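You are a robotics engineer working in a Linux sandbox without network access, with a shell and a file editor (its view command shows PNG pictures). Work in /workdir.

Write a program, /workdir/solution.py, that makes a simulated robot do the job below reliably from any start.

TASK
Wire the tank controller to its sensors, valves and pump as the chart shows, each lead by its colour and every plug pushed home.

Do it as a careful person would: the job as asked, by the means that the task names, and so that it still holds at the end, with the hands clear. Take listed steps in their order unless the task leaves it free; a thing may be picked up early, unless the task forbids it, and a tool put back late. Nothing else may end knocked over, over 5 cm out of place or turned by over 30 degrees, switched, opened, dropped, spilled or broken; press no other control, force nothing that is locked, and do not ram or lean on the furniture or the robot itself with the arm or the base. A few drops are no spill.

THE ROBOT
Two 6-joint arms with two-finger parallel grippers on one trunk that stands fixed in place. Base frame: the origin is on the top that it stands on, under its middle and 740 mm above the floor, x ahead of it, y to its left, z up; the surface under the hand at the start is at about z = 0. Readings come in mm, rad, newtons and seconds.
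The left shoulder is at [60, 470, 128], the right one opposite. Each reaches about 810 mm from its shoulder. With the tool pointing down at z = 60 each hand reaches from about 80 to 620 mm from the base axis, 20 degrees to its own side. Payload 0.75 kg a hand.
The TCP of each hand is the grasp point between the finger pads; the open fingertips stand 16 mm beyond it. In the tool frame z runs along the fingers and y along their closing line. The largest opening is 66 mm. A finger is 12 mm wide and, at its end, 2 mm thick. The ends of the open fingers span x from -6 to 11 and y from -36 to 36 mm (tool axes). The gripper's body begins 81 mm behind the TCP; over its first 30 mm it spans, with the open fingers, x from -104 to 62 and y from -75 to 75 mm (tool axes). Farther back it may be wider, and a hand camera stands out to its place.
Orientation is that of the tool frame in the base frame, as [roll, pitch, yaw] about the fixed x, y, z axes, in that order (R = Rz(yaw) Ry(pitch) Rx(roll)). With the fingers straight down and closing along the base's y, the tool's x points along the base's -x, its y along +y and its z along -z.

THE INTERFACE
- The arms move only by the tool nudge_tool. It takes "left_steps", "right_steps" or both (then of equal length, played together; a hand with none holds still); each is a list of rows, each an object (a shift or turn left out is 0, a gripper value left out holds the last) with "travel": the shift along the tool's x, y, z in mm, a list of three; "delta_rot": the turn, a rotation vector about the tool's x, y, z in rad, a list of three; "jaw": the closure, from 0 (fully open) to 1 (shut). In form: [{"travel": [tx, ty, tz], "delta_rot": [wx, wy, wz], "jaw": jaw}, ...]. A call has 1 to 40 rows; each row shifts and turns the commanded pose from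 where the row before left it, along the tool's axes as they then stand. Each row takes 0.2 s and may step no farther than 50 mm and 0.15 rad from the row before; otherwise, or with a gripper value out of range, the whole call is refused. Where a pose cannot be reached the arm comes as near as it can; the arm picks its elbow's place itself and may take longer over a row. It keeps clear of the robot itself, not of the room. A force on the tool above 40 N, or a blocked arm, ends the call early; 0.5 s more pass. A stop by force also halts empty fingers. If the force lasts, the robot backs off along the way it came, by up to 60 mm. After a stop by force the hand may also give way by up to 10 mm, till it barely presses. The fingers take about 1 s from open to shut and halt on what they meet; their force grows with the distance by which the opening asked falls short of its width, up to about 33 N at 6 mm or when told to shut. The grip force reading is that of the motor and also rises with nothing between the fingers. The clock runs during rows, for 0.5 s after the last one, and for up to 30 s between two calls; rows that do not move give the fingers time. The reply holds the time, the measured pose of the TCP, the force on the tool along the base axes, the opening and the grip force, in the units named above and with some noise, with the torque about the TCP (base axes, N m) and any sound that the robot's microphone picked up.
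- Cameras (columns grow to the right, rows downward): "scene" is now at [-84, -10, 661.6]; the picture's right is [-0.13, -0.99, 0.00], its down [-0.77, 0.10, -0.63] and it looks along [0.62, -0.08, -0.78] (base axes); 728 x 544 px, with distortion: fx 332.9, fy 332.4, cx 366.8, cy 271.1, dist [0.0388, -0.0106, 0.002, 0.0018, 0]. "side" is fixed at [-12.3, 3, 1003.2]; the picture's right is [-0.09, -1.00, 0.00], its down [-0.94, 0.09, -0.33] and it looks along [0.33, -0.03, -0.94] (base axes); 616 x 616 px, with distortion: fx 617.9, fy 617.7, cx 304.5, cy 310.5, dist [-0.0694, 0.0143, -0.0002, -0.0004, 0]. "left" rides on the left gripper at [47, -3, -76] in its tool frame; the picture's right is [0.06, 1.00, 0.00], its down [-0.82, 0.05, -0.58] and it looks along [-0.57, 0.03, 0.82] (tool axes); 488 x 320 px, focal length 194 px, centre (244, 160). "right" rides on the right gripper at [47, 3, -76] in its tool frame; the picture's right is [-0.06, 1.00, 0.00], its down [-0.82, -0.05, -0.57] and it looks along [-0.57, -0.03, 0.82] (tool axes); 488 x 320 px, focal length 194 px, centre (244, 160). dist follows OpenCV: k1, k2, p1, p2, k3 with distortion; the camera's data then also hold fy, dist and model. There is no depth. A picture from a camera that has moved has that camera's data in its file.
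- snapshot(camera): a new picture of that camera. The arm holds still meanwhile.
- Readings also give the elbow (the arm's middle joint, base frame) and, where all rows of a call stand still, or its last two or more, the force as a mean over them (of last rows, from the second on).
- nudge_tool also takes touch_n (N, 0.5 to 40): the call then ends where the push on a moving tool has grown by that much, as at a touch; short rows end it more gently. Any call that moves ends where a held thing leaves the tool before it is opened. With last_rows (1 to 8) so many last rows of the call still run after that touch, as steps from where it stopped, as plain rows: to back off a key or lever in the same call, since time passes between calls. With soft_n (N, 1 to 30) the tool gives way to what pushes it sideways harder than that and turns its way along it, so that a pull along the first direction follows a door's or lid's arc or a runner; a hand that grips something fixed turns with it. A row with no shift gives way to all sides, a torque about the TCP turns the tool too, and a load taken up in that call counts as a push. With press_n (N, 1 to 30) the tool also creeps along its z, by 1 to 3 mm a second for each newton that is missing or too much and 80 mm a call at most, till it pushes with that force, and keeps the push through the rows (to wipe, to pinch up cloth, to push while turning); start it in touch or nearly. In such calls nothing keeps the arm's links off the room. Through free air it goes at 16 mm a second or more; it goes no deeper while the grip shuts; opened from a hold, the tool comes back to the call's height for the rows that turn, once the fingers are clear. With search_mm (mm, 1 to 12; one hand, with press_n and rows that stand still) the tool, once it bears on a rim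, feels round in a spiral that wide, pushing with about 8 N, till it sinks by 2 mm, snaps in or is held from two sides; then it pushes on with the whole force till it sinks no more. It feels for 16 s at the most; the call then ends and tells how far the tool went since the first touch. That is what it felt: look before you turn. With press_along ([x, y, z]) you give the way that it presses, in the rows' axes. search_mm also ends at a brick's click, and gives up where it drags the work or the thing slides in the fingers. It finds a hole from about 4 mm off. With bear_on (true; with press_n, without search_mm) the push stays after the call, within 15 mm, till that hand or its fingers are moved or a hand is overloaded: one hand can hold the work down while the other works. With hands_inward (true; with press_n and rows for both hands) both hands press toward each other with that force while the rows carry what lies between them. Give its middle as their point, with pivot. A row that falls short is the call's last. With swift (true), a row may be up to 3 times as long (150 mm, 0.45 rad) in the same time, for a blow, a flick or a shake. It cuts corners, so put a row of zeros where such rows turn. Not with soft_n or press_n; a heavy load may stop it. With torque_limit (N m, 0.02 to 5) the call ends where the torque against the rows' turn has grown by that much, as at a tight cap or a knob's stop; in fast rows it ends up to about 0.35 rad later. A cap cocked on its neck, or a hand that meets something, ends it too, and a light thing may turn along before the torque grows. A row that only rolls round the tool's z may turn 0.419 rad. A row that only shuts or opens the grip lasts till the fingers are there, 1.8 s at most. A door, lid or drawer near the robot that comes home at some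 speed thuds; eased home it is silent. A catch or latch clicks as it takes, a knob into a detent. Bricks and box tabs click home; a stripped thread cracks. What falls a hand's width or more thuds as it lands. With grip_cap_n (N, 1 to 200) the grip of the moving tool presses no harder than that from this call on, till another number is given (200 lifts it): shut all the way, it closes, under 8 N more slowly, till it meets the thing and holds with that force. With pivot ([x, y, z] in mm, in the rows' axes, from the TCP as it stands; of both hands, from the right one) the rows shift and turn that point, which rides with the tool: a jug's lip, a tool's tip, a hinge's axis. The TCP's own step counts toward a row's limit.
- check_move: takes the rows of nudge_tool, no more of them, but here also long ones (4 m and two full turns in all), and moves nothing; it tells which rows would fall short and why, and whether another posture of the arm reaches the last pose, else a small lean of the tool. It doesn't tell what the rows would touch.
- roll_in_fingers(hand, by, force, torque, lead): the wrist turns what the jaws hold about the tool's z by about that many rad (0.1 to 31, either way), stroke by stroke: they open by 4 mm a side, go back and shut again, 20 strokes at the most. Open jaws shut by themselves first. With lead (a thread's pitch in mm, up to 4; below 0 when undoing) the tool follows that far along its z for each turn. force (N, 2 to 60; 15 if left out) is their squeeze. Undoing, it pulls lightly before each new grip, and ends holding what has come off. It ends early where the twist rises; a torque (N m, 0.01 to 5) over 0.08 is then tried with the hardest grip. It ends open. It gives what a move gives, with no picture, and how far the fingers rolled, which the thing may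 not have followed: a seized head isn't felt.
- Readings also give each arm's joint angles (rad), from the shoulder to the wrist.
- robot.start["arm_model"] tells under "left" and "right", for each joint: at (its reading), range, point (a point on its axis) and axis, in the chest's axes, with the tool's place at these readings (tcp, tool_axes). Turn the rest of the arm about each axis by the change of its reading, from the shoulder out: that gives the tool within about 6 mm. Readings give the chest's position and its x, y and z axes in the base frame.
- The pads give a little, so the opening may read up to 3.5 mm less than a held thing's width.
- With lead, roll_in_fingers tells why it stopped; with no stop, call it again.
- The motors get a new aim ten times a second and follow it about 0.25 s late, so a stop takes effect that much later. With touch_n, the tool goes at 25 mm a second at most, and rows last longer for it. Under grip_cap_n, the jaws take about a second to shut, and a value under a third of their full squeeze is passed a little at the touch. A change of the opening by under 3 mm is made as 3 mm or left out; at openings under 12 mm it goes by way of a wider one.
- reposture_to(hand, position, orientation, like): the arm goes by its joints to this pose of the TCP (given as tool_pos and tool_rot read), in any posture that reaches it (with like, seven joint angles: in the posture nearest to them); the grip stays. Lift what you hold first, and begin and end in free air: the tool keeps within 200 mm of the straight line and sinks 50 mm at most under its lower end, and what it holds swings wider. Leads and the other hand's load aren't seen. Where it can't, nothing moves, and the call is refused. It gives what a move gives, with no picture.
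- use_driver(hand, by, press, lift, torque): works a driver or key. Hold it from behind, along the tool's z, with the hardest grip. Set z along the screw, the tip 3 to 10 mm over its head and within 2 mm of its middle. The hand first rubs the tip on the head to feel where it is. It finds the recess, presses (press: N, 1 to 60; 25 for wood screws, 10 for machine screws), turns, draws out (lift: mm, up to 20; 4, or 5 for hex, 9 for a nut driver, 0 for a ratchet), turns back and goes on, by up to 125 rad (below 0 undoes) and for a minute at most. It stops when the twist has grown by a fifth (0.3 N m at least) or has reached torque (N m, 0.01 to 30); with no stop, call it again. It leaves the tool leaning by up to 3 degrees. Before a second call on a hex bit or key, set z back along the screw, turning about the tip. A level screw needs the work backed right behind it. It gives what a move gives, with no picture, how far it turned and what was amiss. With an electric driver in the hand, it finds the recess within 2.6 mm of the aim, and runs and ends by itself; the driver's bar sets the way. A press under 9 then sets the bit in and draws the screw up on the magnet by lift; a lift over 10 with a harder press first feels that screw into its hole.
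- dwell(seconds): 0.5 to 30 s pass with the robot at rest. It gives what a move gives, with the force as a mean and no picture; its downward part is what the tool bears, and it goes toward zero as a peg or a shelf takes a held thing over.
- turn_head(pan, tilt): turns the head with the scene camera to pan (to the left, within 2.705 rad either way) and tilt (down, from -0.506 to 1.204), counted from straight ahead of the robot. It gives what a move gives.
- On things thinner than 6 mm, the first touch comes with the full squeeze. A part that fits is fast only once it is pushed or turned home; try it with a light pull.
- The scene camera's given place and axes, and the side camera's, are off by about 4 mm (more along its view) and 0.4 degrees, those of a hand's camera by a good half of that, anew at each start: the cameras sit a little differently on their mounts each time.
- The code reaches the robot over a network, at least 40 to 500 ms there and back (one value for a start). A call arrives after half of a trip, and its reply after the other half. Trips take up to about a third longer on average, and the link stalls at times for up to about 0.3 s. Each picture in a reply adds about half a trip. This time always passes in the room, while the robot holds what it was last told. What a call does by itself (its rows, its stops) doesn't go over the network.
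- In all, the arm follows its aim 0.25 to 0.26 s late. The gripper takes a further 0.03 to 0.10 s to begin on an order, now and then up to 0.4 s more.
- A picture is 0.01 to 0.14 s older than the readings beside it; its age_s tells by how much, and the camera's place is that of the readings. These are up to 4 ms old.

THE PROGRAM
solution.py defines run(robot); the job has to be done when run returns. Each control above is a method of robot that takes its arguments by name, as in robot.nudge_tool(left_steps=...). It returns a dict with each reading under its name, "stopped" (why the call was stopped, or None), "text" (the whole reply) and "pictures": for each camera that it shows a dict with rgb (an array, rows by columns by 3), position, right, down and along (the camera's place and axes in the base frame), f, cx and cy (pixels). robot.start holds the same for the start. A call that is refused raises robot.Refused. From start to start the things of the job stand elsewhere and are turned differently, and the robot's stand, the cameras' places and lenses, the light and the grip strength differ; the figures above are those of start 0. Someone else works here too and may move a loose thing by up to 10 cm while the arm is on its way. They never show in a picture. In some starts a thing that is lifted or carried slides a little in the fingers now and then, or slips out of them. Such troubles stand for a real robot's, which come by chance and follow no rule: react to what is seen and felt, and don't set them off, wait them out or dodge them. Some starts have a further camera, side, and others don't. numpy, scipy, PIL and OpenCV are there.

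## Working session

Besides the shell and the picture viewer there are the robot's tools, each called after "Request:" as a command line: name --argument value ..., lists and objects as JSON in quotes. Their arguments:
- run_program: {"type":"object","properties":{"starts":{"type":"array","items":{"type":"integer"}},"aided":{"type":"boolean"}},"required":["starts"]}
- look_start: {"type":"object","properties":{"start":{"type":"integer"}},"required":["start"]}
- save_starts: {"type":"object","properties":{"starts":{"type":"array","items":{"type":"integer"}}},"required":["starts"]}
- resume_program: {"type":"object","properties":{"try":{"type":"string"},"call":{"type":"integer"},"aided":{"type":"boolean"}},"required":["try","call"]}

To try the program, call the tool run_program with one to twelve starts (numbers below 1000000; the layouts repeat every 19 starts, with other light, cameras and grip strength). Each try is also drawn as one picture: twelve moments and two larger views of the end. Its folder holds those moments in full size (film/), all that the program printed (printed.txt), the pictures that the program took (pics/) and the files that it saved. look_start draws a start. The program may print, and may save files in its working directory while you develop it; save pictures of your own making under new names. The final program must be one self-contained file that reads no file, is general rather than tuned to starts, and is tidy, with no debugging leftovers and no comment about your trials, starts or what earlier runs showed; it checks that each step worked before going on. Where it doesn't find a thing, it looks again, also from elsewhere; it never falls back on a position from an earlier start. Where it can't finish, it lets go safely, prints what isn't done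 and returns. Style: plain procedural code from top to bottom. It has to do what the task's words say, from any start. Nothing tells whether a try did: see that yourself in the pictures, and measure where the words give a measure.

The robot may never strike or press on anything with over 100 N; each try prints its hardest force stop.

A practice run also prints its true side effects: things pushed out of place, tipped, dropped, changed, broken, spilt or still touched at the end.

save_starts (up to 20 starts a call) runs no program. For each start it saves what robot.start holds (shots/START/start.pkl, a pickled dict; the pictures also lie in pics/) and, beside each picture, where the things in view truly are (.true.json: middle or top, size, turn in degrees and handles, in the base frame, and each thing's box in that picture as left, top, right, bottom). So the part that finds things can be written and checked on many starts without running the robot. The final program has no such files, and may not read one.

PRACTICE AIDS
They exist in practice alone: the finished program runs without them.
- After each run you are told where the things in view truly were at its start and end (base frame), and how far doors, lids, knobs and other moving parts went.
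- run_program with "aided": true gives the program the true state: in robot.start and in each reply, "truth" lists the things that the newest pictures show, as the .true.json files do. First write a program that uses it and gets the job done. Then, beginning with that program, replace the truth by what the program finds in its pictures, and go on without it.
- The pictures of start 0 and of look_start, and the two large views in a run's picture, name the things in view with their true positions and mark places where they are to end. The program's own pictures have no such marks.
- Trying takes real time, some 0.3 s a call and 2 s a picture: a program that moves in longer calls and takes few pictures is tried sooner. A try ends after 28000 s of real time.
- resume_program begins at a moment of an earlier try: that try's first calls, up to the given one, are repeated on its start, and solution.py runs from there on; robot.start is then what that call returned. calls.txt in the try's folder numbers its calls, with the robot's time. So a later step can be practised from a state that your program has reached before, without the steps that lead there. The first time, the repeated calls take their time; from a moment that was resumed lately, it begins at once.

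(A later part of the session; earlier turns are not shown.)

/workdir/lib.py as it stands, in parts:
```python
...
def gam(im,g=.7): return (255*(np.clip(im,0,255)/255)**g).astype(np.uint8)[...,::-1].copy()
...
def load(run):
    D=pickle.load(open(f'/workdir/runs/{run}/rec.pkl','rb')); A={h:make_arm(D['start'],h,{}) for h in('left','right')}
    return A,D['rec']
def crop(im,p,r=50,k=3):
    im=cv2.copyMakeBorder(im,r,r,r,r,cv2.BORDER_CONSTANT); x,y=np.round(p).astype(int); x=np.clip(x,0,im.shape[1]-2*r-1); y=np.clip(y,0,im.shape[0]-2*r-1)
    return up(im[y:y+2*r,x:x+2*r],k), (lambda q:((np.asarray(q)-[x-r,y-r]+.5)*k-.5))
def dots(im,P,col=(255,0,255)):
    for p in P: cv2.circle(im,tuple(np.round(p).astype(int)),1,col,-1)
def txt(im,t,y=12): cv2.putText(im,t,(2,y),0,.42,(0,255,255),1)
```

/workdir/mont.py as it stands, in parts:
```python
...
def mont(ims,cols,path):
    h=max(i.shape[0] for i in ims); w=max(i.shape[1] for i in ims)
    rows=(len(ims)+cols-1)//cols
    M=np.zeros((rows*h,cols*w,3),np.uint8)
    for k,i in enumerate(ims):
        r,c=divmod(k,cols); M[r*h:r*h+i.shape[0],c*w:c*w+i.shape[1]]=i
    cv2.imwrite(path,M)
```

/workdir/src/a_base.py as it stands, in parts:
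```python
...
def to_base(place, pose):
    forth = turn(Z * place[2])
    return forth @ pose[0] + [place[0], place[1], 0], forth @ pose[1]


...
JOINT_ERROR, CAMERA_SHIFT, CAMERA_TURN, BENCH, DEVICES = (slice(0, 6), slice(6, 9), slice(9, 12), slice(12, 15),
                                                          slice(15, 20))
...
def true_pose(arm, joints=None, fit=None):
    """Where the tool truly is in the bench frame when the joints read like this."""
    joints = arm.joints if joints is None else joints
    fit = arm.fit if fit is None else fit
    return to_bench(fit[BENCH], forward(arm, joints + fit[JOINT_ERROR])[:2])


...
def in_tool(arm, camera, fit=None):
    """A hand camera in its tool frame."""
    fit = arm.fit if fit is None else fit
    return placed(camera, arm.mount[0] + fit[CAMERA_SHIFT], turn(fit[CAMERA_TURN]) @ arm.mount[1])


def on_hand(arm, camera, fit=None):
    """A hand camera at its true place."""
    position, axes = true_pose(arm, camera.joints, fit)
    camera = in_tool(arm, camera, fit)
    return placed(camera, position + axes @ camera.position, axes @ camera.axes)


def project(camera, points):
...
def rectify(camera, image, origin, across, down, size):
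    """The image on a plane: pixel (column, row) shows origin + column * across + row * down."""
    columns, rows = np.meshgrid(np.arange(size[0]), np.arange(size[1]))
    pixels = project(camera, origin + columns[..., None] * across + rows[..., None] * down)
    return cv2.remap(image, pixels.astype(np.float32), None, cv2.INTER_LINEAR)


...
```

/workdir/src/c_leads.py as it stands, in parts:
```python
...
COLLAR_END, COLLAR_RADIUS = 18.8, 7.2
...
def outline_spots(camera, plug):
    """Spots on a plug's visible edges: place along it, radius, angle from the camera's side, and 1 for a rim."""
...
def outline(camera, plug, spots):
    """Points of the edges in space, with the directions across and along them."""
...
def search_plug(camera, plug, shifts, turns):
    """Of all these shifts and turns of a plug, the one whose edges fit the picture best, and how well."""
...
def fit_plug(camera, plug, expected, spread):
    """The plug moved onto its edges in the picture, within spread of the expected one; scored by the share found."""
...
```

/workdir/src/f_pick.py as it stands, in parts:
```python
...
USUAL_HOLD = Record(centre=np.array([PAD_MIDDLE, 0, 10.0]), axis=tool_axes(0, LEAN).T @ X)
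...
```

View /workdir/v/a.png

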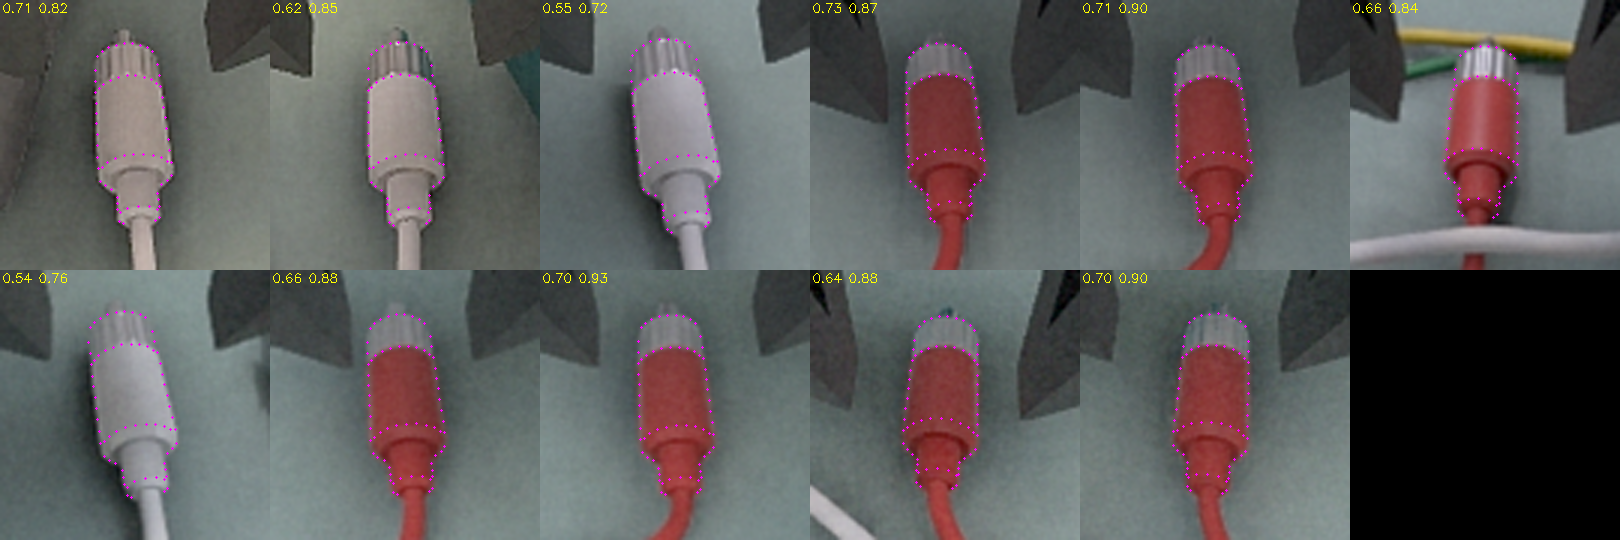

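```bash
cd /workdir; sed -i 's/^BARREL_END, BARREL_RADIUS = .*/BARREL_END, BARREL_RADIUS = 9.35, 7.47/; s/^BOOT_END, BOOT_RADIUS = .*/BOOT_END, BOOT_RADIUS = -17.8, 4.0/; s/^COLLAR_END, COLLAR_RADIUS = .*/COLLAR_END, COLLAR_RADIUS = 18.5, 7.4/' src/c_leads.py; cat > t10.py <<'E'
exec(open('lib.py').read())
K=pickle.load(open('keep15.pkl','rb')); S=[]; ims=[]
for run,a,r in K:
    if r['kind']=='plug' and r['camera'].opening>40 and len(S)<6:
        a.fit=r['fit']; c=on_hand(a,r['camera']); h=r['found'][0]; h.centre[2]=7.5
        p=search_plug(c,h,np.mgrid[-4:4.1:.5,-4:4.1:.5,0:1].reshape(3,-1).T,[Z*t for t in np.radians(np.arange(-10,11,2))]); f=fit_plug(c,p,p,np.array([3,3,.01,.001,.001,.2]))
        if f.score>.75:
            v=np.cross(Z,f.axis); im=gam(rectify(c,c.rgb,f.centre+2.2*Z+10*f.axis-10*v,f.axis/10,v/10,(270,200))); im[:6,::50]=0; im[90:110:3,::50]=0; S.append(im)
E_=[]
sh=np.mgrid[-12:12.1:.5,0:1,-5:5.1:1].reshape(3,-1).T
for run,a,r in K:
    if r['kind'] in('hold','home'):
        a.fit=r['fit']; c=in_tool(a,r['camera']); t=time.time()
        p=search_plug(c,USUAL_HOLD,sh,[Y*t for t in np.radians(np.arange(-24,25,2))])
        f=fit_plug(c,p,p,np.array([4,1,4,.01,.1,.01])); t=time.time()-t
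        P,R=true_pose(a,r['camera'].joints); w=P+R@f.centre; ax=R@f.axis
        T=[x for x in r['truth'] if x['name']==r['colour']+' plug']; wb=to_base(a.fit[BENCH],(w+4.6*ax,R))[0]; T=min(T,key=lambda x:np.linalg.norm(x['centre']-wb))
        if r['camera'].opening>10 and abs(T['tilt']-90)<25:
          E_.append(1)
          if len(E_)%2: print(run[4:],int(r['t']),r['colour'][:3],r['arm'][0],r['kind'],'%.2f %.2f'%(p.score,f.score),f.centre.round(1),'tilt %.1f true %d'%(90-np.degrees(np.arcsin(ax[2])),T['tilt']),(wb-T['centre']).round(1),'collar x %.1f'%(w+COLLAR_END*ax)[0] if r['kind']=='home' else '')
          if len(E_)%3==0 and len(ims)<12:
            im,g=crop(gam(c.rgb),project(c,f.centre),45,3); dots(im,g(project(c,outline(c,f,outline_spots(c,f))[0]))); im=im[::-1,::-1].copy(); txt(im,'%.2f %.2f'%(p.score,f.score)); ims.append(im)
print(t)
mont(S+ims,6,'v/a.png')
E
python3 t10.py
```

```text
start0 99 whi r hold 0.80 0.91 [ 5.1 -0.2 10.5] tilt 78.3 true 102 [-3.4  0.7  0.3] 
start0 202 whi r hold 0.67 0.82 [ 1.2 -0.1  8.6] tilt 79.7 true 101 [-3.6  1.1  0.5] 
start0 323 whi r home 0.77 0.85 [ 1.1 -0.2  9.5] tilt 94.3 true 85 [-3.2  1.   0.5] collar x -1.7
start0 382 whi r hold 0.82 0.87 [ 1.3 -0.1 11.9] tilt 91.0 true 88 [-4.9  0.8  0.5] 
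start0 414 whi r hold 0.84 0.87 [ 2.  -0.1 12.7] tilt 93.8 true 86 [-4.6  1.2  0.9] 
start16 176 yel l hold 0.67 0.96 [ 6.7 -0.8 11.5] tilt 92.3 true 87 [-2.9 -1.6 -0.2] 
start16 465 whi r home 0.80 0.94 [3.1 0.4 9.1] tilt 89.5 true 90 [-5.2  3.3  0.7] collar x -1.0
start16 500 red r hold 0.60 0.81 [4.2 0.4 9.6] tilt 66.6 true 112 [-4.4  4.5 -0. ] 
start16 561 red r hold 0.64 0.78 [5.  0.4 8.6] tilt 70.5 true 109 [-4.3  4.1 -0.8] 
start16 637 red r hold 0.63 0.84 [2.3 0.4 9.5] tilt 71.0 true 108 [-3.6  4.6 -0.5] 
start16 658 red r hold 0.61 0.84 [2.6 0.4 9.2] tilt 67.5 true 112 [-4.   4.5  0. ] 
start16 773 red r hold 0.69 0.53 [ 4.1  0.4 12.4] tilt 80.0 true 91 [-1.7  3.7 -3.2] 
start16 914 red r hold 0.69 0.93 [6.8 0.4 8.1] tilt 88.9 true 91 [-3.4  3.6 -0.3] 
start16 996 red r hold 0.72 0.93 [3.1 0.4 9.4] tilt 89.2 true 90 [-4.6  3.2 -0.5] 
start16 1016 red r hold 0.59 0.87 [2.7 0.3 9.9] tilt 69.2 true 110 [-3.7  4.2 -0.1] 
start16 1073 red l hold 0.58 0.88 [-1.4 -0.8 15. ] tilt 88.4 true 90 [-3.2 -1.4 -1.2] 
start16 1093 red l hold 0.60 0.71 [-0.6 -0.3 13.5] tilt 65.2 true 111 [-2.7 -1.6  0.4] 
start14 235 whi r home 0.76 0.81 [2.  0.5 8.7] tilt 87.6 true 91 [ 1.7 -3.   0.3] collar x -2.2
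start14 280 red r hold 0.57 0.81 [ 4.1  0.5 10.2] tilt 66.2 true 112 [-0.7 -2.1 -0.7] 
start14 438 red r hold 0.64 0.82 [ 3.2  0.5 10.3] tilt 84.5 true 95 [-1.1 -2.6 -0.3] 
start14 527 red r hold 0.67 0.87 [ 1.2  0.6 10.7] tilt 88.8 true 90 [-0.  -3.1 -1.2] 
start14 627 red r hold 0.65 0.62 [ 6.2  0.1 12.8] tilt 77.7 true 90 [ 1.8 -2.9 -3.7] 
start14 754 red r hold 0.61 0.84 [ 1.3  0.6 11. ] tilt 72.0 true 107 [-0.8 -2.3 -0.4] 
start14 857 red r hold 0.62 0.59 [ 0.5  0.1 15.2] tilt 58.8 true 109 [ 7.2 -2.6 -3.2] 
start14 934 red l hold 0.66 0.84 [8.  0.1 6.9] tilt 76.2 true 103 [ 3.1 -0.9  0.5] 
start14 1055 red l hold 0.70 0.84 [ 0.1  0.1 11.7] tilt 89.2 true 90 [ 2.9 -0.1  0.1] 
start14 1080 red l hold 0.61 0.82 [ 0.   0.1 11.8] tilt 70.8 true 108 [ 3.7 -0.1 -0.2] 
start14 1128 red l hold 0.76 0.90 [ 4.5  0.1 10.7] tilt 88.3 true 91 [ 3.6 -0.  -0.7] 
start14 1156 red l hold 0.70 0.85 [ 4.6  0.1 10.6] tilt 68.1 true 111 [ 3.6 -0.5 -0.6] 
start14 1221 red l hold 0.70 0.88 [ 0.3  0.1 11.7] tilt 88.6 true 91 [ 3.3 -0.3 -0.2] 
start14 1247 red l hold 0.59 0.84 [ 0.3  0.1 11.7] tilt 74.2 true 105 [ 4.  -0.7 -0.5] 
0.0733342170715332
```

View /workdir/v/a.png

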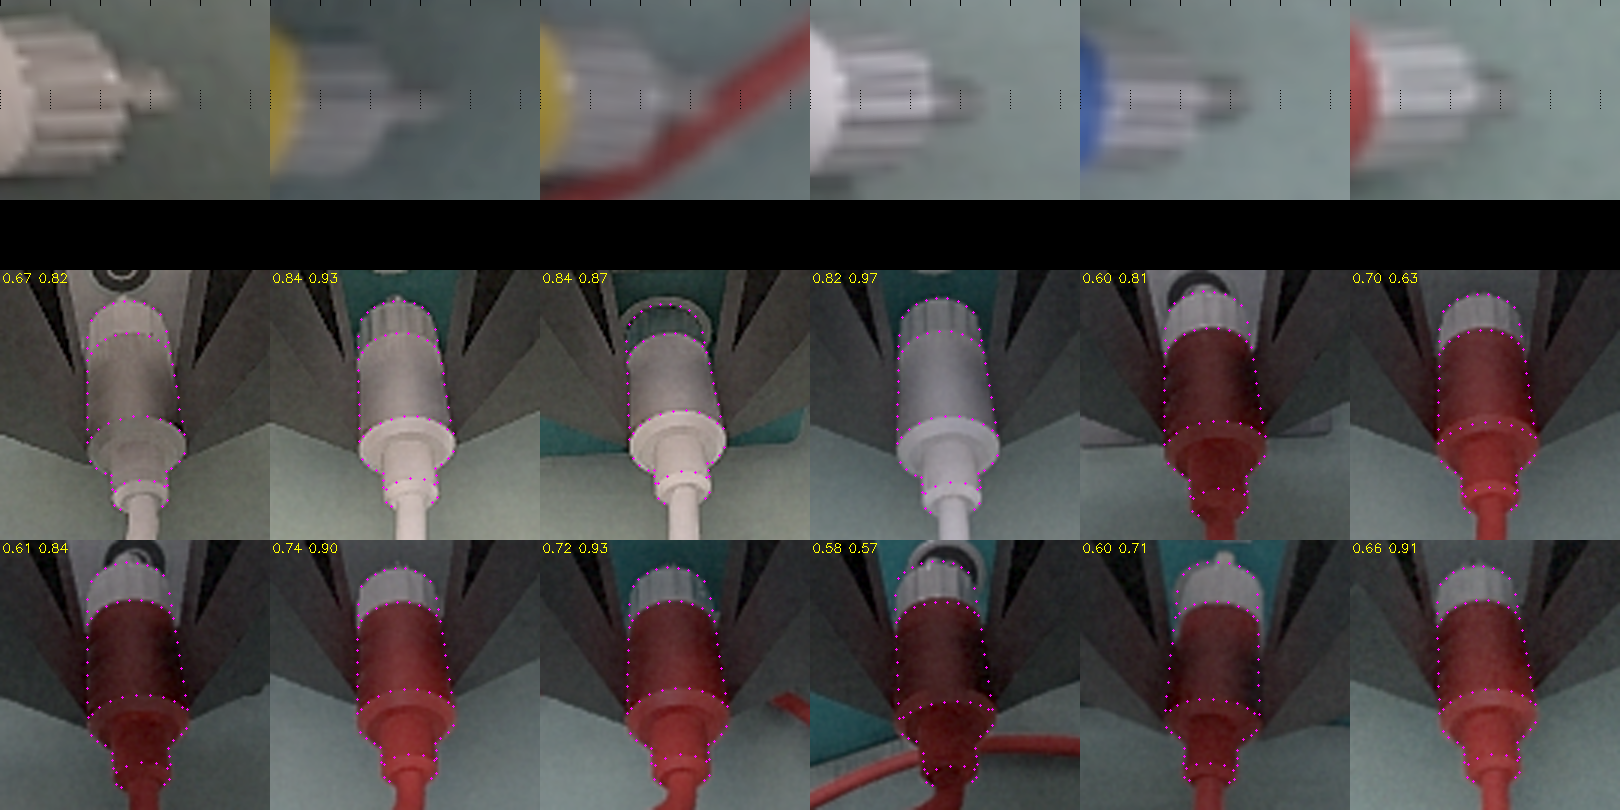

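```bash
cd /workdir; wc -l src/*.py; cat build.py; cat src/a_base.py
```

```text
  223 src/a_base.py
  202 src/b_bench.py
  153 src/c_leads.py
  206 src/d_motion.py
  130 src/e_survey.py
  148 src/f_pick.py
  119 src/g_insert.py
  113 src/h_job.py
 1294 total
import glob,sys
src=''.join(open(f).read() for f in sorted(glob.glob('/workdir/src/*.py')))
if len(sys.argv)>1 and sys.argv[1]=='final':
    src=''.join(l for l in src.splitlines(True) if not l.rstrip().endswith('#DBG'))
else:
    src+='''

import pickle,traceback,time
np.set_printoptions(precision=1,suppress=True,linewidth=200)
REC=[]; ST=dict(t=0,truth=None); OUT=open('log.txt','w')
def log(*a): print('%6.1f'%ST['t'],*a,file=OUT,flush=True)
def record(kind,**k):
    if 'camera' in k: k['camera']=Record(**{n:v for n,v in vars(k['camera']).items() if n!='images'}); k['truth']=ST['truth']
    REC.append(dict(kind=kind,t=ST['t'],**k))
class Proxy:
    def __init__(s,r): s.r=r; s.start=r.start; s.Refused=r.Refused
    def __getattr__(s,n):
        def call(**k):
            r=getattr(s.r,n)(**k); ST['t']=r.get('time_s',ST['t'])
            if r.get('truth'): ST['truth']=r['truth']
            x=[l for l in r.get('text','').split('\\n') if l and not l.startswith(('left_','right_','chest','head ','time'))]
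            if x and n!='snapshot': log('   TEXT',x)
            return r
        return call
real_run=run
def run(robot):
    try: real_run(Proxy(robot))
    except Exception: log(traceback.format_exc()); print('EXCEPTION',traceback.format_exc()[-300:])
    finally: pickle.dump(dict(rec=REC,start={k:v for k,v in robot.start.items()}),open('rec.pkl','wb'))
'''
open('/workdir/solution.py','w').write(src)
print(len(src.splitlines()),'lines')
"""Wires the tank controller to its devices as the chart shows.

Lengths are in mm, angles in rad, forces in N. Once the equipment is found, places are in the bench
frame: origin on the mat under the middle port, x into the front faces, y along the row, z up.
A pose is a position and a matrix whose columns are the axes.
"""
from itertools import product
from types import SimpleNamespace as Record

import cv2
import numpy as np
from scipy.ndimage import distance_transform_edt, map_coordinates
from scipy.optimize import least_squares, linear_sum_assignment
from scipy.spatial.transform import Rotation

X, Y, Z = np.eye(3)


class Trouble(Exception):
    """A step did not work out."""


# ---------------------------------------------------------------- geometry

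FINGERS_DOWN = np.diag([-1.0, 1.0, -1.0])


def unit(v):
    return v / np.linalg.norm(v, axis=-1, keepdims=True)


def wrap(angle):
    return (angle + np.pi) % (2 * np.pi) - np.pi


def turn(vector):
    """Rotation matrix of a rotation vector."""
    return cv2.Rodrigues(np.asarray(vector, float))[0]


def turn_vector(matrix):
    return Rotation.from_matrix(matrix).as_rotvec()


def tool_axes(heading, lean, roll=0.0):
    """Fingers down with the tool's -x toward heading, leaning back and rolled about that heading."""
    return turn(Z * heading) @ turn(X * roll) @ turn(-Y * lean) @ FINGERS_DOWN


def tool_angles(axes):
    heading, roll, pitch = Rotation.from_matrix(axes @ FINGERS_DOWN).as_euler("ZXY")
    return np.array([heading, -pitch, roll])


def shifted(pose, shift):
    return pose[0] + shift, pose[1]


def to_bench(place, pose):
    """A pose of the base frame in the bench frame, whose x, y and heading are place."""
    back = turn(-Z * place[2])
    return back @ (pose[0] - [place[0], place[1], 0]), back @ pose[1]


def to_base(place, pose):
    forth = turn(Z * place[2])
    return forth @ pose[0] + [place[0], place[1], 0], forth @ pose[1]


# ---------------------------------------------------------------- arm model

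JOINTS = [0, 1, 3, 4, 5, 6]

# What the calibration finds for each arm, and how far each value may be off at first.
JOINT_ERROR, CAMERA_SHIFT, CAMERA_TURN, BENCH, DEVICES = (slice(0, 6), slice(6, 9), slice(9, 12), slice(12, 15),
                                                          slice(15, 20))
SPREAD = np.r_[[0.035] * 6, [2.4] * 3, [0.004] * 3, 5, 5, 0.02, [5] * 5]


def make_arm(start, name, seated):
    model = start["arm_model"][name]
    chest = np.array(start["chest position"]).round()
    arm = Record(name=name, side=1 if name == "left" else -1, zero=np.array(model["at"])[JOINTS],
                 limits=np.array(model["range"])[JOINTS], points=np.array(model["point"])[JOINTS] + chest,
                 axes=unit(np.array(model["axis"])[JOINTS]), tcp=np.array(model["tcp"]) + chest,
                 tool=Rotation.from_matrix(np.array(model["tool_axes"]).T).as_matrix(),
                 fit=np.zeros(len(SPREAD)), first_fit=None, views=[], seated=seated,
                 command=None, way=np.zeros(6), drag=np.zeros((2, 6)), parked=False, holding=None, stopped=None)
    note_readings(arm, start)
    camera = make_camera(start["pictures"][name])
    position, axes = arm.read
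    arm.mount = (axes.T @ (camera.position - position), axes.T @ camera.axes)
    return arm


def note_readings(arm, reply):
    arm.read = (np.array(reply[arm.name + "_tool_pos"], float),
                Rotation.from_euler("xyz", reply[arm.name + "_tool_rot"]).as_matrix())
    arm.joints = inverse(arm, arm.read, np.array(reply[arm.name + "_joint angles"])[JOINTS])[0]
    arm.opening = reply[arm.name + "_grip_width"]
    arm.force = np.array(reply[arm.name + "_force"])


def forward(arm, joints):
    """TCP position, tool axes and Jacobian in the base frame at these joint angles."""
    rotation, shift = np.eye(3), np.zeros(3)
    axes, points = np.empty((6, 3)), np.empty((6, 3))
    for j in range(6):
        axes[j], points[j] = rotation @ arm.axes[j], rotation @ arm.points[j] + shift
        rotation = rotation @ turn(arm.axes[j] * (joints[j] - arm.zero[j]))
        shift = points[j] - rotation @ arm.points[j]
    position = rotation @ arm.tcp + shift
    return position, rotation @ arm.tool, np.vstack([np.cross(axes, position - points).T, axes.T])


def inverse(arm, pose, joints):
    """Joint angles for a pose of the base frame, searched from the given ones, and whether they reach it."""
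    joints = np.array(joints, float)
    for _ in range(25):
        position, axes, jacobian = forward(arm, joints)
        step = np.linalg.solve(jacobian, np.r_[pose[0] - position, turn_vector(pose[1] @ axes.T)])
        size = np.abs(step).max()
        joints += step * min(1.0, 0.35 / max(size, 1e-9))
        if size < 1e-3:
            return joints, True
    return joints, False


def true_pose(arm, joints=None, fit=None):
    """Where the tool truly is in the bench frame when the joints read like this."""
    joints = arm.joints if joints is None else joints
    fit = arm.fit if fit is None else fit
    return to_bench(fit[BENCH], forward(arm, joints + fit[JOINT_ERROR])[:2])


def bearing(arm, pose):
    """The direction from the arm's shoulder to its wrist, with the tool at this pose of the base frame."""
    wrist = pose[0] - np.linalg.norm(arm.points[4] - arm.tcp) * pose[1][:, 2] - arm.points[0]
    return np.arctan2(wrist[1], wrist[0])


def posture(arm, pose, near=None, bend=0.5, tilt=0.25):
    """The joint readings that put the tool at a pose, or None if it is out of easy reach."""
    pose = to_base(arm.fit[BENCH], pose)
    if near is None:
        around = bearing(arm, pose)
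        near = np.array([around * arm.axes[0, 2], 0.1, 1.7, 0, 1.3,
                         wrap(tool_angles(pose[1])[0] - around) * np.sign(arm.axes[5, 2])])
    joints, reached = inverse(arm, pose, near + arm.fit[JOINT_ERROR])
    joints -= arm.fit[JOINT_ERROR]
    inside = (joints > arm.limits[:, 0] + 0.05).all() and (joints < arm.limits[:, 1] - 0.05).all()
    return joints if reached and inside and joints[2] > bend and joints[4] > tilt else None


# ---------------------------------------------------------------- cameras

def make_camera(picture):
    axes = Rotation.from_matrix(np.array([picture["right"], picture["down"], picture["along"]]).T).as_matrix()
    return Record(position=np.array(picture["position"], float), axes=axes, rgb=np.asarray(picture["rgb"]),
                  focal=np.array([picture["f"], picture.get("fy", picture["f"])]),
                  centre=np.array([picture["cx"], picture["cy"]]), dist=picture.get("dist"))


def placed(camera, position, axes):
    return Record(**{**vars(camera), "position": position, "axes": axes})


def nudged(camera, change):
    """The camera shifted by change[:3] and turned by change[3:6]."""
    return placed(camera, camera.position + change[:3], turn(change[3:6]) @ camera.axes)


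def in_tool(arm, camera, fit=None):
    """A hand camera in its tool frame."""
    fit = arm.fit if fit is None else fit
    return placed(camera, arm.mount[0] + fit[CAMERA_SHIFT], turn(fit[CAMERA_TURN]) @ arm.mount[1])


def on_hand(arm, camera, fit=None):
    """A hand camera at its true place."""
    position, axes = true_pose(arm, camera.joints, fit)
    camera = in_tool(arm, camera, fit)
    return placed(camera, position + axes @ camera.position, axes @ camera.axes)


def project(camera, points):
    local = (points - camera.position) @ camera.axes
    flat = local[..., :2] / np.maximum(local[..., 2:], 1.0)
    if camera.dist is not None:
        k1, k2, p1, p2, k3 = camera.dist
        x, y = np.clip(flat[..., 0], -1.6, 1.6), np.clip(flat[..., 1], -1.6, 1.6)
        r = x * x + y * y
        gain = 1 + r * (k1 + r * (k2 + r * k3))
        flat = np.stack([x * gain + 2 * p1 * x * y + p2 * (r + 2 * x * x),
                         y * gain + p1 * (r + 2 * y * y) + 2 * p2 * x * y], -1)
    return flat * camera.focal + camera.centre


def rectify(camera, image, origin, across, down, size):
    """The image on a plane: pixel (column, row) shows origin + column * across + row * down."""
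    columns, rows = np.meshgrid(np.arange(size[0]), np.arange(size[1]))
    pixels = project(camera, origin + columns[..., None] * across + rows[..., None] * down)
    return cv2.remap(image, pixels.astype(np.float32), None, cv2.INTER_LINEAR)


def sample(image, pixels):
    return map_coordinates(image, [pixels[..., 1], pixels[..., 0]], order=1, cval=0.0)


def finger_corners(opening, side):
    """Corners of one finger in the tool frame, from the tip up."""
    return np.array([[x, side * (opening / 2 + y), z]
                     for z, xs, ys in ((16, (-4, 9), (0, 2)), (-38, (-23, 25), (4, 24)), (-55, (-30, 30), (5, 27)))
                     for x in xs for y in ys], float)


def free_of_fingers(arm, camera, margin=5):
    """1 where the fingers do not hide the view."""
    mask = np.ones(camera.rgb.shape[:2], np.uint8)
    for side in (1, -1):
        outline = project(in_tool(arm, camera), finger_corners(camera.opening, side))
        cv2.fillConvexPoly(mask, cv2.convexHull(outline.astype(np.int32)), 0)
    return cv2.erode(mask, np.ones((2 * margin + 1,) * 2), borderValue=0).astype(np.float32)
```

```bash
cd /workdir; cat src/c_leads.py src/d_motion.py
```

```text
# ---------------------------------------------------------------- seeing the leads
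# A plug is the middle of its barrel and the direction of its pin; its parts are measured from there.

BARREL_END, BARREL_RADIUS = 9.35, 7.47
BOOT_END, BOOT_RADIUS = -17.8, 4.0
COLLAR_END, COLLAR_RADIUS = 18.5, 7.4
PIN_END = 28.5

# Logarithm of red, green and blue against the mat, less its mean.
TINTS = {"red": [0.75, -0.38, -0.37], "green": [-0.25, 0.31, -0.06], "blue": [-0.44, -0.08, 0.52],
         "yellow": [0.56, 0.25, -0.81], "white": [0.08, -0.07, -0.01]}


def contrast(camera, mask, centre, size):
    """Logarithm of the picture over the colour of the mat around centre."""
    points = np.r_[min(centre[0], -size / 2), centre[1], 0] + size / 20 * np.mgrid[-20:21, -20:21, 0:1].reshape(3, -1).T
    pixels = project(camera, points[points[:, 0] < -10])
    seen = nearest(camera.rgb, pixels[sample(mask, pixels) > 0.99])
    mat = np.median(seen if len(seen) > 20 else camera.rgb[mask > 0], axis=0)
    return np.log((camera.rgb + 8.0) / (mat + 8.0)).astype(np.float32)


def likeness(contrast, colour):
    """From 0 to 1, how much each pixel looks like a lead of this colour."""
    tint, brightness = np.array(TINTS[colour], np.float32), contrast.mean(-1)
    hue = contrast - brightness[..., None]
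    if colour == "white":
        pale = np.clip(2 - np.linalg.norm(hue - tint, axis=-1) / 0.08, 0, 1)
        return np.clip((brightness - 0.06) / 0.27, 0, 1) * pale
    along = hue @ tint / (tint @ tint)
    aside = np.linalg.norm(hue - along[..., None] * tint, axis=-1) / np.linalg.norm(tint)
    return np.clip((along - 1.5 * aside) / 0.7, 0, 1)


def patch(along, across, weight):
    points = list(product(along, across))
    return [(u, v, weight / len(points)) for u, v in points]


# Where a plug shows its colour (weights above 0) and where it doesn't.
PLUG_PATTERN = np.array(patch((-9, -4.5, 0, 4.5, 9), (-5.5, 0, 5.5), 0.7) + patch((-14, -18), (-2, 2), 0.12)
                        + patch((-24, -28, -32, -36), (0,), 0.18) + patch((-8, 0, 8), (-12, 12), -0.35)
                        + patch((-17, -22, -27), (-7.5, 7.5), -0.35) + patch((15, 18), (-4, 0, 4), -0.12)
                        + patch((24, 30, 36), (-3, 0, 3), -0.25))


def best_plug(camera, image, around, reach, step, headings):
    """The level plug near a point that fits the colour image best."""
    count = int(reach / step)
    centres = around + step * np.mgrid[-count:count + 1, -count:count + 1, 0:1].reshape(3, -1).T
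    pattern = np.array([np.c_[PLUG_PATTERN[:, :2], np.zeros(len(PLUG_PATTERN))] @ turn(Z * h).T for h in headings])
    scores = sample(image, project(camera, centres[:, None, None] + pattern)) @ PLUG_PATTERN[:, 2]
    place, heading = np.unravel_index(scores.argmax(), scores.shape)
    return Record(centre=centres[place], axis=turn(Z * headings[heading]) @ X, score=scores.max())


def heading_of(plug):
    return np.arctan2(plug.axis[1], plug.axis[0])


def find_plugs(camera, image, low, high, height, count=4):
    """Plugs lying at this height between two corners, the clearest first."""
    size = ((np.array(high) - low) / 2).astype(int)
    origin = np.r_[low, height]
    top = rectify(camera, image, origin, 2 * X, 2 * Y, size)
    thick = cv2.GaussianBlur(top, (0, 0), 2.2) - 0.7 * cv2.GaussianBlur(top, (0, 0), 7)
    plugs = []
    while len(plugs) < count and thick.max() > 0.22:
        row, column = np.unravel_index(thick.argmax(), thick.shape)
        cv2.circle(thick, (int(column), int(row)), 9, 0, -1)
        plug = best_plug(camera, image, origin + [2 * column, 2 * row, 0], 7.5, 2.5, np.radians(np.arange(0, 360, 12)))
        plugs.append(best_plug(camera, image, plug.centre, 2, 1, heading_of(plug) + np.radians(np.arange(-9, 10, 3))))
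    plugs.sort(key=lambda plug: -plug.score)
    return [plug for k, plug in enumerate(plugs)
            if all(np.linalg.norm(plug.centre - other.centre) > 14 for other in plugs[:k])]


def changed(plug, change):
    return Record(centre=plug.centre + change[:3], axis=turn(change[3:]) @ plug.axis)


def outline_spots(camera, plug):
    """Spots on a plug's visible edges: place along it, radius, angle from the camera's side, and 1 for a rim."""
    spots = []
    for start, end, radius, count in ((BOOT_END, -BARREL_END - 3, BOOT_RADIUS, 3), (-BARREL_END, BARREL_END, BARREL_RADIUS, 7),
                                      (BARREL_END, COLLAR_END, COLLAR_RADIUS, 3)):
        spots += product(np.linspace(start + 1.5, end - 1.5, count), [radius], (-90, 90), [0])
    near, far = np.linspace(-60, 60, 9), (-135, -120, -105, 105, 120, 135)
    sight = unit(camera.position - plug.centre) @ plug.axis
    spots += product([BARREL_END], [BARREL_RADIUS], near, [1])
    spots += product([COLLAR_END], [COLLAR_RADIUS], near, [1])
    spots += product([-BARREL_END], [BARREL_RADIUS], near, [1])
    spots += product([BOOT_END], [BOOT_RADIUS], near[::2], [1])
    if sight < -0.35:
        spots += product([-BARREL_END], [BARREL_RADIUS], far, [1])
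        spots += product([BOOT_END], [BOOT_RADIUS], (-130, -110, 110, 130), [1])
    return np.array(spots)


def outline(camera, plug, spots):
    """Points of the edges in space, with the directions across and along them."""
    along, radius, angle, rim = spots.T[..., None]
    sight = camera.position - plug.centre
    sight -= (sight @ plug.axis) * plug.axis
    angle = np.where(rim, np.radians(angle), np.sign(angle) * np.arccos(radius / np.linalg.norm(sight)))
    outward = np.cos(angle) * unit(sight) + np.sin(angle) * np.cross(plug.axis, unit(sight))
    return (plug.centre + along * plug.axis + radius * outward, np.where(rim, plug.axis, outward),
            np.where(rim, np.cross(plug.axis, outward), plug.axis))


def tones(camera):
    return cv2.GaussianBlur(np.sqrt(camera.rgb / np.float32(np.percentile(camera.rgb, 95))), (0, 0), 0.6)


def search_plug(camera, plug, shifts, turns):
    """Of all these shifts and turns of a plug, the one whose edges fit the picture best, and how well."""
    image = cv2.GaussianBlur(tones(camera), (0, 0), 0.6)
    slope = np.stack([cv2.Sobel(image, -1, 1, 0), cv2.Sobel(image, -1, 0, 1)], -1)
    products = np.stack([(slope[..., i] * slope[..., j]).sum(2) for i, j in ((0, 0), (0, 1), (1, 1))], -1)
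    total = products[..., :1] + products[..., 2:]
    grain = np.dstack([products[..., 0] - products[..., 2], 2 * products[..., 1]]) / (total + 0.04)
    spots = outline_spots(camera, plug)
    best = Record(score=-np.inf)
    for spin in turns:
        points, across, along = outline(camera, changed(plug, np.r_[0, 0, 0, spin]), spots)
        x, y = picture_normals(camera, points, across, along)[1].T
        scores = agreement(grain, project(camera, points + shifts[:, None]), np.c_[x * x - y * y, 2 * x * y]) / len(spots)
        if scores.max() > best.score:
            best = Record(**vars(changed(plug, np.r_[shifts[scores.argmax()], spin])), score=scores.max())
    return best


def fit_plug(camera, plug, expected, spread):
    """The plug moved onto its edges in the picture, within spread of the expected one; scored by the share found."""
    spots, image = outline_spots(camera, plug), tones(camera)
    change = np.r_[plug.centre - expected.centre, np.cross(expected.axis, plug.axis)]
    for reach in (2, 1.5, 1.25):
        pixels, normals = picture_normals(camera, *outline(camera, changed(expected, change), spots))
        found, steepness = find_steps(image, pixels, normals, reach)
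        weights = np.clip(steepness / 0.04 - 0.25, 0, 1) / 0.35

        def misfit(change):
            apart = project(camera, outline(camera, changed(expected, change), spots)[0]) - found
            return np.r_[(apart * normals).sum(1) * weights, change / spread]

        result = least_squares(misfit, change, loss="soft_l1", x_scale=spread, ftol=1e-4)
        change = result.x
    fitted = changed(expected, change)
    fitted.score = np.mean((weights > 0.5) & (np.abs(result.fun[:-6]) < 0.7 * weights))
    fitted.dbg = spots, found, normals, weights  #DBG
    return fitted


# ---------------------------------------------------------------- keeping clear of the equipment

def grid(xs, ys, zs, step=16):
    """Points that fill a box."""
    return np.array(list(product(*(np.linspace(a, b, int((b - a) / step) + 2) for a, b in (xs, ys, zs)))))


HAND_BODY = np.concatenate([grid((-27, 27), (-76, 76), (-111, -69)), grid((-116, -30), (-45, 45), (-140, -88)),
                            grid((30, 62), (-25, 25), (-100, -68))])


def hand_points(opening):
    """Points on the hand in the tool frame."""
    parts = [HAND_BODY]
    for side in (1, -1):
        tip, middle, root = finger_corners(opening, side).reshape(3, 4, 3)
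        parts += [tip + share * (middle - tip) for share in np.linspace(0, 1, 7)] + [root]
    return np.concatenate(parts)


def equipment_boxes(arm):
    """Two corners each of the controller, the chart, the devices, their tall parts and the places of seated plugs."""
    boxes = [[(0, -125, 0), (90, 125, CONTROLLER_HEIGHT)], [(150, -300, 0), (320, 300, 400)]]
    for y in arm.fit[DEVICES]:
        boxes += [[(0, y - 33, 0), (44, y + 33, DEVICE_HEIGHT)], [(40, y - 30, 0), (115, y + 30, 135)]]
    for y in socket_places(arm.fit)[sorted(arm.seated)]:
        boxes += [[(-42, y - 8, SOCKET_HEIGHT - 8), (0, y + 8, SOCKET_HEIGHT + 8)]]
    return np.array(boxes)


def clearance(arm, poses, points):
    """For each pose, the least distance of these points of the tool frame from the equipment."""
    boxes = equipment_boxes(arm)
    gaps = []
    for position, axes in poses:
        places = (position + points @ axes.T)[:, None]
        gaps.append(np.linalg.norm(places - np.clip(places, boxes[:, 0], boxes[:, 1]), axis=2).min())
    return np.array(gaps)


# ---------------------------------------------------------------- moving the arms
# A joint rests short of its command by its sag and its friction; commands are set ahead by as much.

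FRICTION = np.array([2.7, 12.0, 6.0, 2.5, 2.5, 1.5]) * 1e-3
SAG_PER_MM = np.array([0, 4.0, 3.1, 0, 0, 0]) * 1e-5
STIFFNESS = np.array([75, 250, 250, 70, 135, 9]) * 1e3
WIDEST = 66.0


def lead_of(arm, joints, way):
    """How far the command must be ahead of joints that last moved this way."""
    _, axes, jacobian = forward(arm, joints)
    levers = jacobian[2] + np.cross(jacobian[3:].T, -150 * axes[:, 2])[:, 2]
    return SAG_PER_MM * levers + way * FRICTION + np.where(way > 0, *arm.drag)


def send(job, arm, commands, opening=None, rest=0):
    """Command a series of joint angles and return the reply's text."""
    rows = []
    for joints in commands:
        (start, axes), goal = arm.command, forward(arm, joints)[:2]
        spin = turn_vector(axes.T @ goal[1])
        count = int(max(np.linalg.norm(goal[0] - start) / 49, np.linalg.norm(spin) / 0.148)) + 1
        for _ in range(count):
            rows.append({"travel": (axes.T @ (goal[0] - start) / count).tolist(), "delta_rot": (spin / count).tolist()})
            axes = axes @ turn(spin / count)
        arm.command = goal
    rows = (rows or [{}]) + [{}] * rest
    if opening is not None:
        rows[0] = {**rows[0], "jaw": 1 - opening / WIDEST}
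    arm.parked, text = False, ""
    for first in range(0, len(rows), 40):
        reply = job.robot.nudge_tool(**{arm.name + "_steps": rows[first:first + 40]})
        note_readings(arm, reply)
        text += reply["text"]
        arm.stopped = reply["stopped"]
        if arm.stopped:
            log('STOPPED', arm.stopped)  #DBG
            arm.command = arm.read
            break
    return text


def follow(job, arm, path, opening=None, rest=0, free=True):
    """Move the joints along a path; in free air, learn from where they come to rest."""
    commands, last, moved = [], arm.joints, np.zeros(6, bool)
    for joints in path:
        moving = np.abs(joints - last) > 8e-4
        arm.way = np.where(moving, np.sign(joints - last), arm.way)
        last, moved = np.where(moving, joints, last), moved | moving
        commands.append(joints + lead_of(arm, joints, arm.way))
    before = arm.joints  #DBG
    text = send(job, arm, commands, opening, rest)
    record('move', arm=arm.name, before=before, path=path, commands=commands, way=arm.way, drag=arm.drag.copy(), joints=arm.joints, free=free, rest=rest)  #DBG
    if free and arm.stopped:
        raise Trouble("the " + arm.name + " arm met something")
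    if free:
        arm.drag += 0.5 * np.clip(path[-1] - arm.joints, -0.004, 0.004) * moved * np.array([arm.way > 0, arm.way < 0])
        arm.drag = np.clip(arm.drag, -0.012, 0.012)
    return text


def unwound(arm, pose):
    """Heading, lean and roll of a pose, with the heading within half a turn of the arm's bearing."""
    angles = tool_angles(pose[1])
    around = bearing(arm, to_base(arm.fit[BENCH], pose)) - arm.fit[BENCH][2]
    return np.r_[around + wrap(angles[0] - around), angles[1:]]


def line(arm, start, goal, step=28.0):
    """Poses from start to goal, easing off at both ends."""
    first, last = unwound(arm, start), unwound(arm, goal)
    count = int(max(np.linalg.norm(goal[0] - start[0]) / step, np.abs(last - first).max() / 0.1) + 1.5)
    shares = (1 - np.cos(np.pi * np.arange(1, count + 1) / count)) / 2
    return [(start[0] + share * (goal[0] - start[0]), tool_axes(*(first + share * (last - first)))) for share in shares]


def route(arm, stops, step=28.0):
    """Poses on straight lines from the tool's pose through these stops."""
    return [pose for start, goal in zip([true_pose(arm)] + stops, stops) for pose in line(arm, start, goal, step)]


def trace(arm, poses):
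    """The joint path through these poses, or None."""
    path = [arm.joints]
    for pose in poses:
        path.append(posture(arm, pose, path[-1], bend=0.2, tilt=0.05))
        if path[-1] is None or np.abs(path[-1] - path[-2]).max() > 0.6:
            return None
    return path[1:]


def move(job, arm, goal, step=28.0, **how):
    """Go straight to a pose."""
    path = trace(arm, route(arm, [goal], step))
    if path is None:
        raise Trouble("the " + arm.name + " arm cannot get there")
    return follow(job, arm, path, **how)


def raised(pose, height):
    return shifted(pose, Z * max(height - pose[0][2], 0))


def travel(job, arm, goal, opening=None, height=95.0, rest=0):
    """Go to a pose over the leads and clear of the equipment."""
    start = true_pose(arm)
    points = hand_points(max(arm.opening, opening or 0))
    if arm.holding:
        points = np.r_[points, [arm.holding.centre + PIN_END * arm.holding.axis]]
    needed = min(14, clearance(arm, [start, goal], points).min() - 1)
    for extra, back in ((0, 0), (0, 50), (40, 0), (40, 50), (90, 0), (90, 90)):
        ends = [raised(pose, height + extra) for pose in (start, goal)]
        away = [shifted(pose, -X * np.clip(pose[0][0] + 50 + back, 0, back)) for pose in ends]
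        stops = [start]
        for stop in (ends[0], away[0], away[1], ends[1], goal):
            if np.linalg.norm(stop[0] - stops[-1][0]) > 3 or stop is goal:
                stops.append(stop)
        poses = route(arm, stops[1:])
        path = trace(arm, poses) if clearance(arm, poses, points).min() >= needed else None
        if path is not None:
            return follow(job, arm, path, opening, rest)
    raise Trouble("the " + arm.name + " arm finds no clear way")


def settle(job, arm, goal, point, tolerance):
    """Correct the tool until a point of its frame is within tolerance (along x, y, z) of where goal has it."""
    for _ in range(7):
        position, axes = true_pose(arm)
        error = position + axes @ point - goal[0] - goal[1] @ point
        log('  settle', error.round(1))  #DBG
        if np.linalg.norm(error / tolerance) < 1:
            break
        move(job, arm, goal)


def park(job, arm):
    """Take the arm out of the head camera's view; the last step also makes its commanded pose known exactly."""
    if arm.parked:
        return
    home = (arm.points[0] * [1, 1, 0] + [200, 0, 280], FINGERS_DOWN)
    if arm.command is not None:
        travel(job, arm, to_bench(arm.fit[BENCH], shifted(home, -15 * Z)), WIDEST, height=130)
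    note_readings(arm, job.robot.reposture_to(hand=arm.name, position=home[0].tolist(), orientation=[np.pi, 0, np.pi]))
    arm.command, arm.parked = home, True


def hand_picture(job, arm):
    camera = make_camera(job.robot.snapshot(camera=arm.name)["pictures"][arm.name])
    axes = camera.axes @ arm.mount[1].T
    camera.joints = inverse(arm, (camera.position - axes @ arm.mount[0], axes), arm.joints)[0]
    camera.opening = arm.opening
    return camera


def head_picture(job, pan=0.0, tilt=0.95):
    """A picture of the whole bench, with both arms out of the way."""
    for arm in job.arms:
        park(job, arm)
    if job.head != (pan, tilt):
        job.robot.turn_head(pan=pan, tilt=tilt)
        job.head = (pan, tilt)
    camera = make_camera(job.robot.snapshot(camera="scene")["pictures"]["scene"])
    return placed(camera, *to_bench(job.bench, (camera.position, camera.axes)))
```

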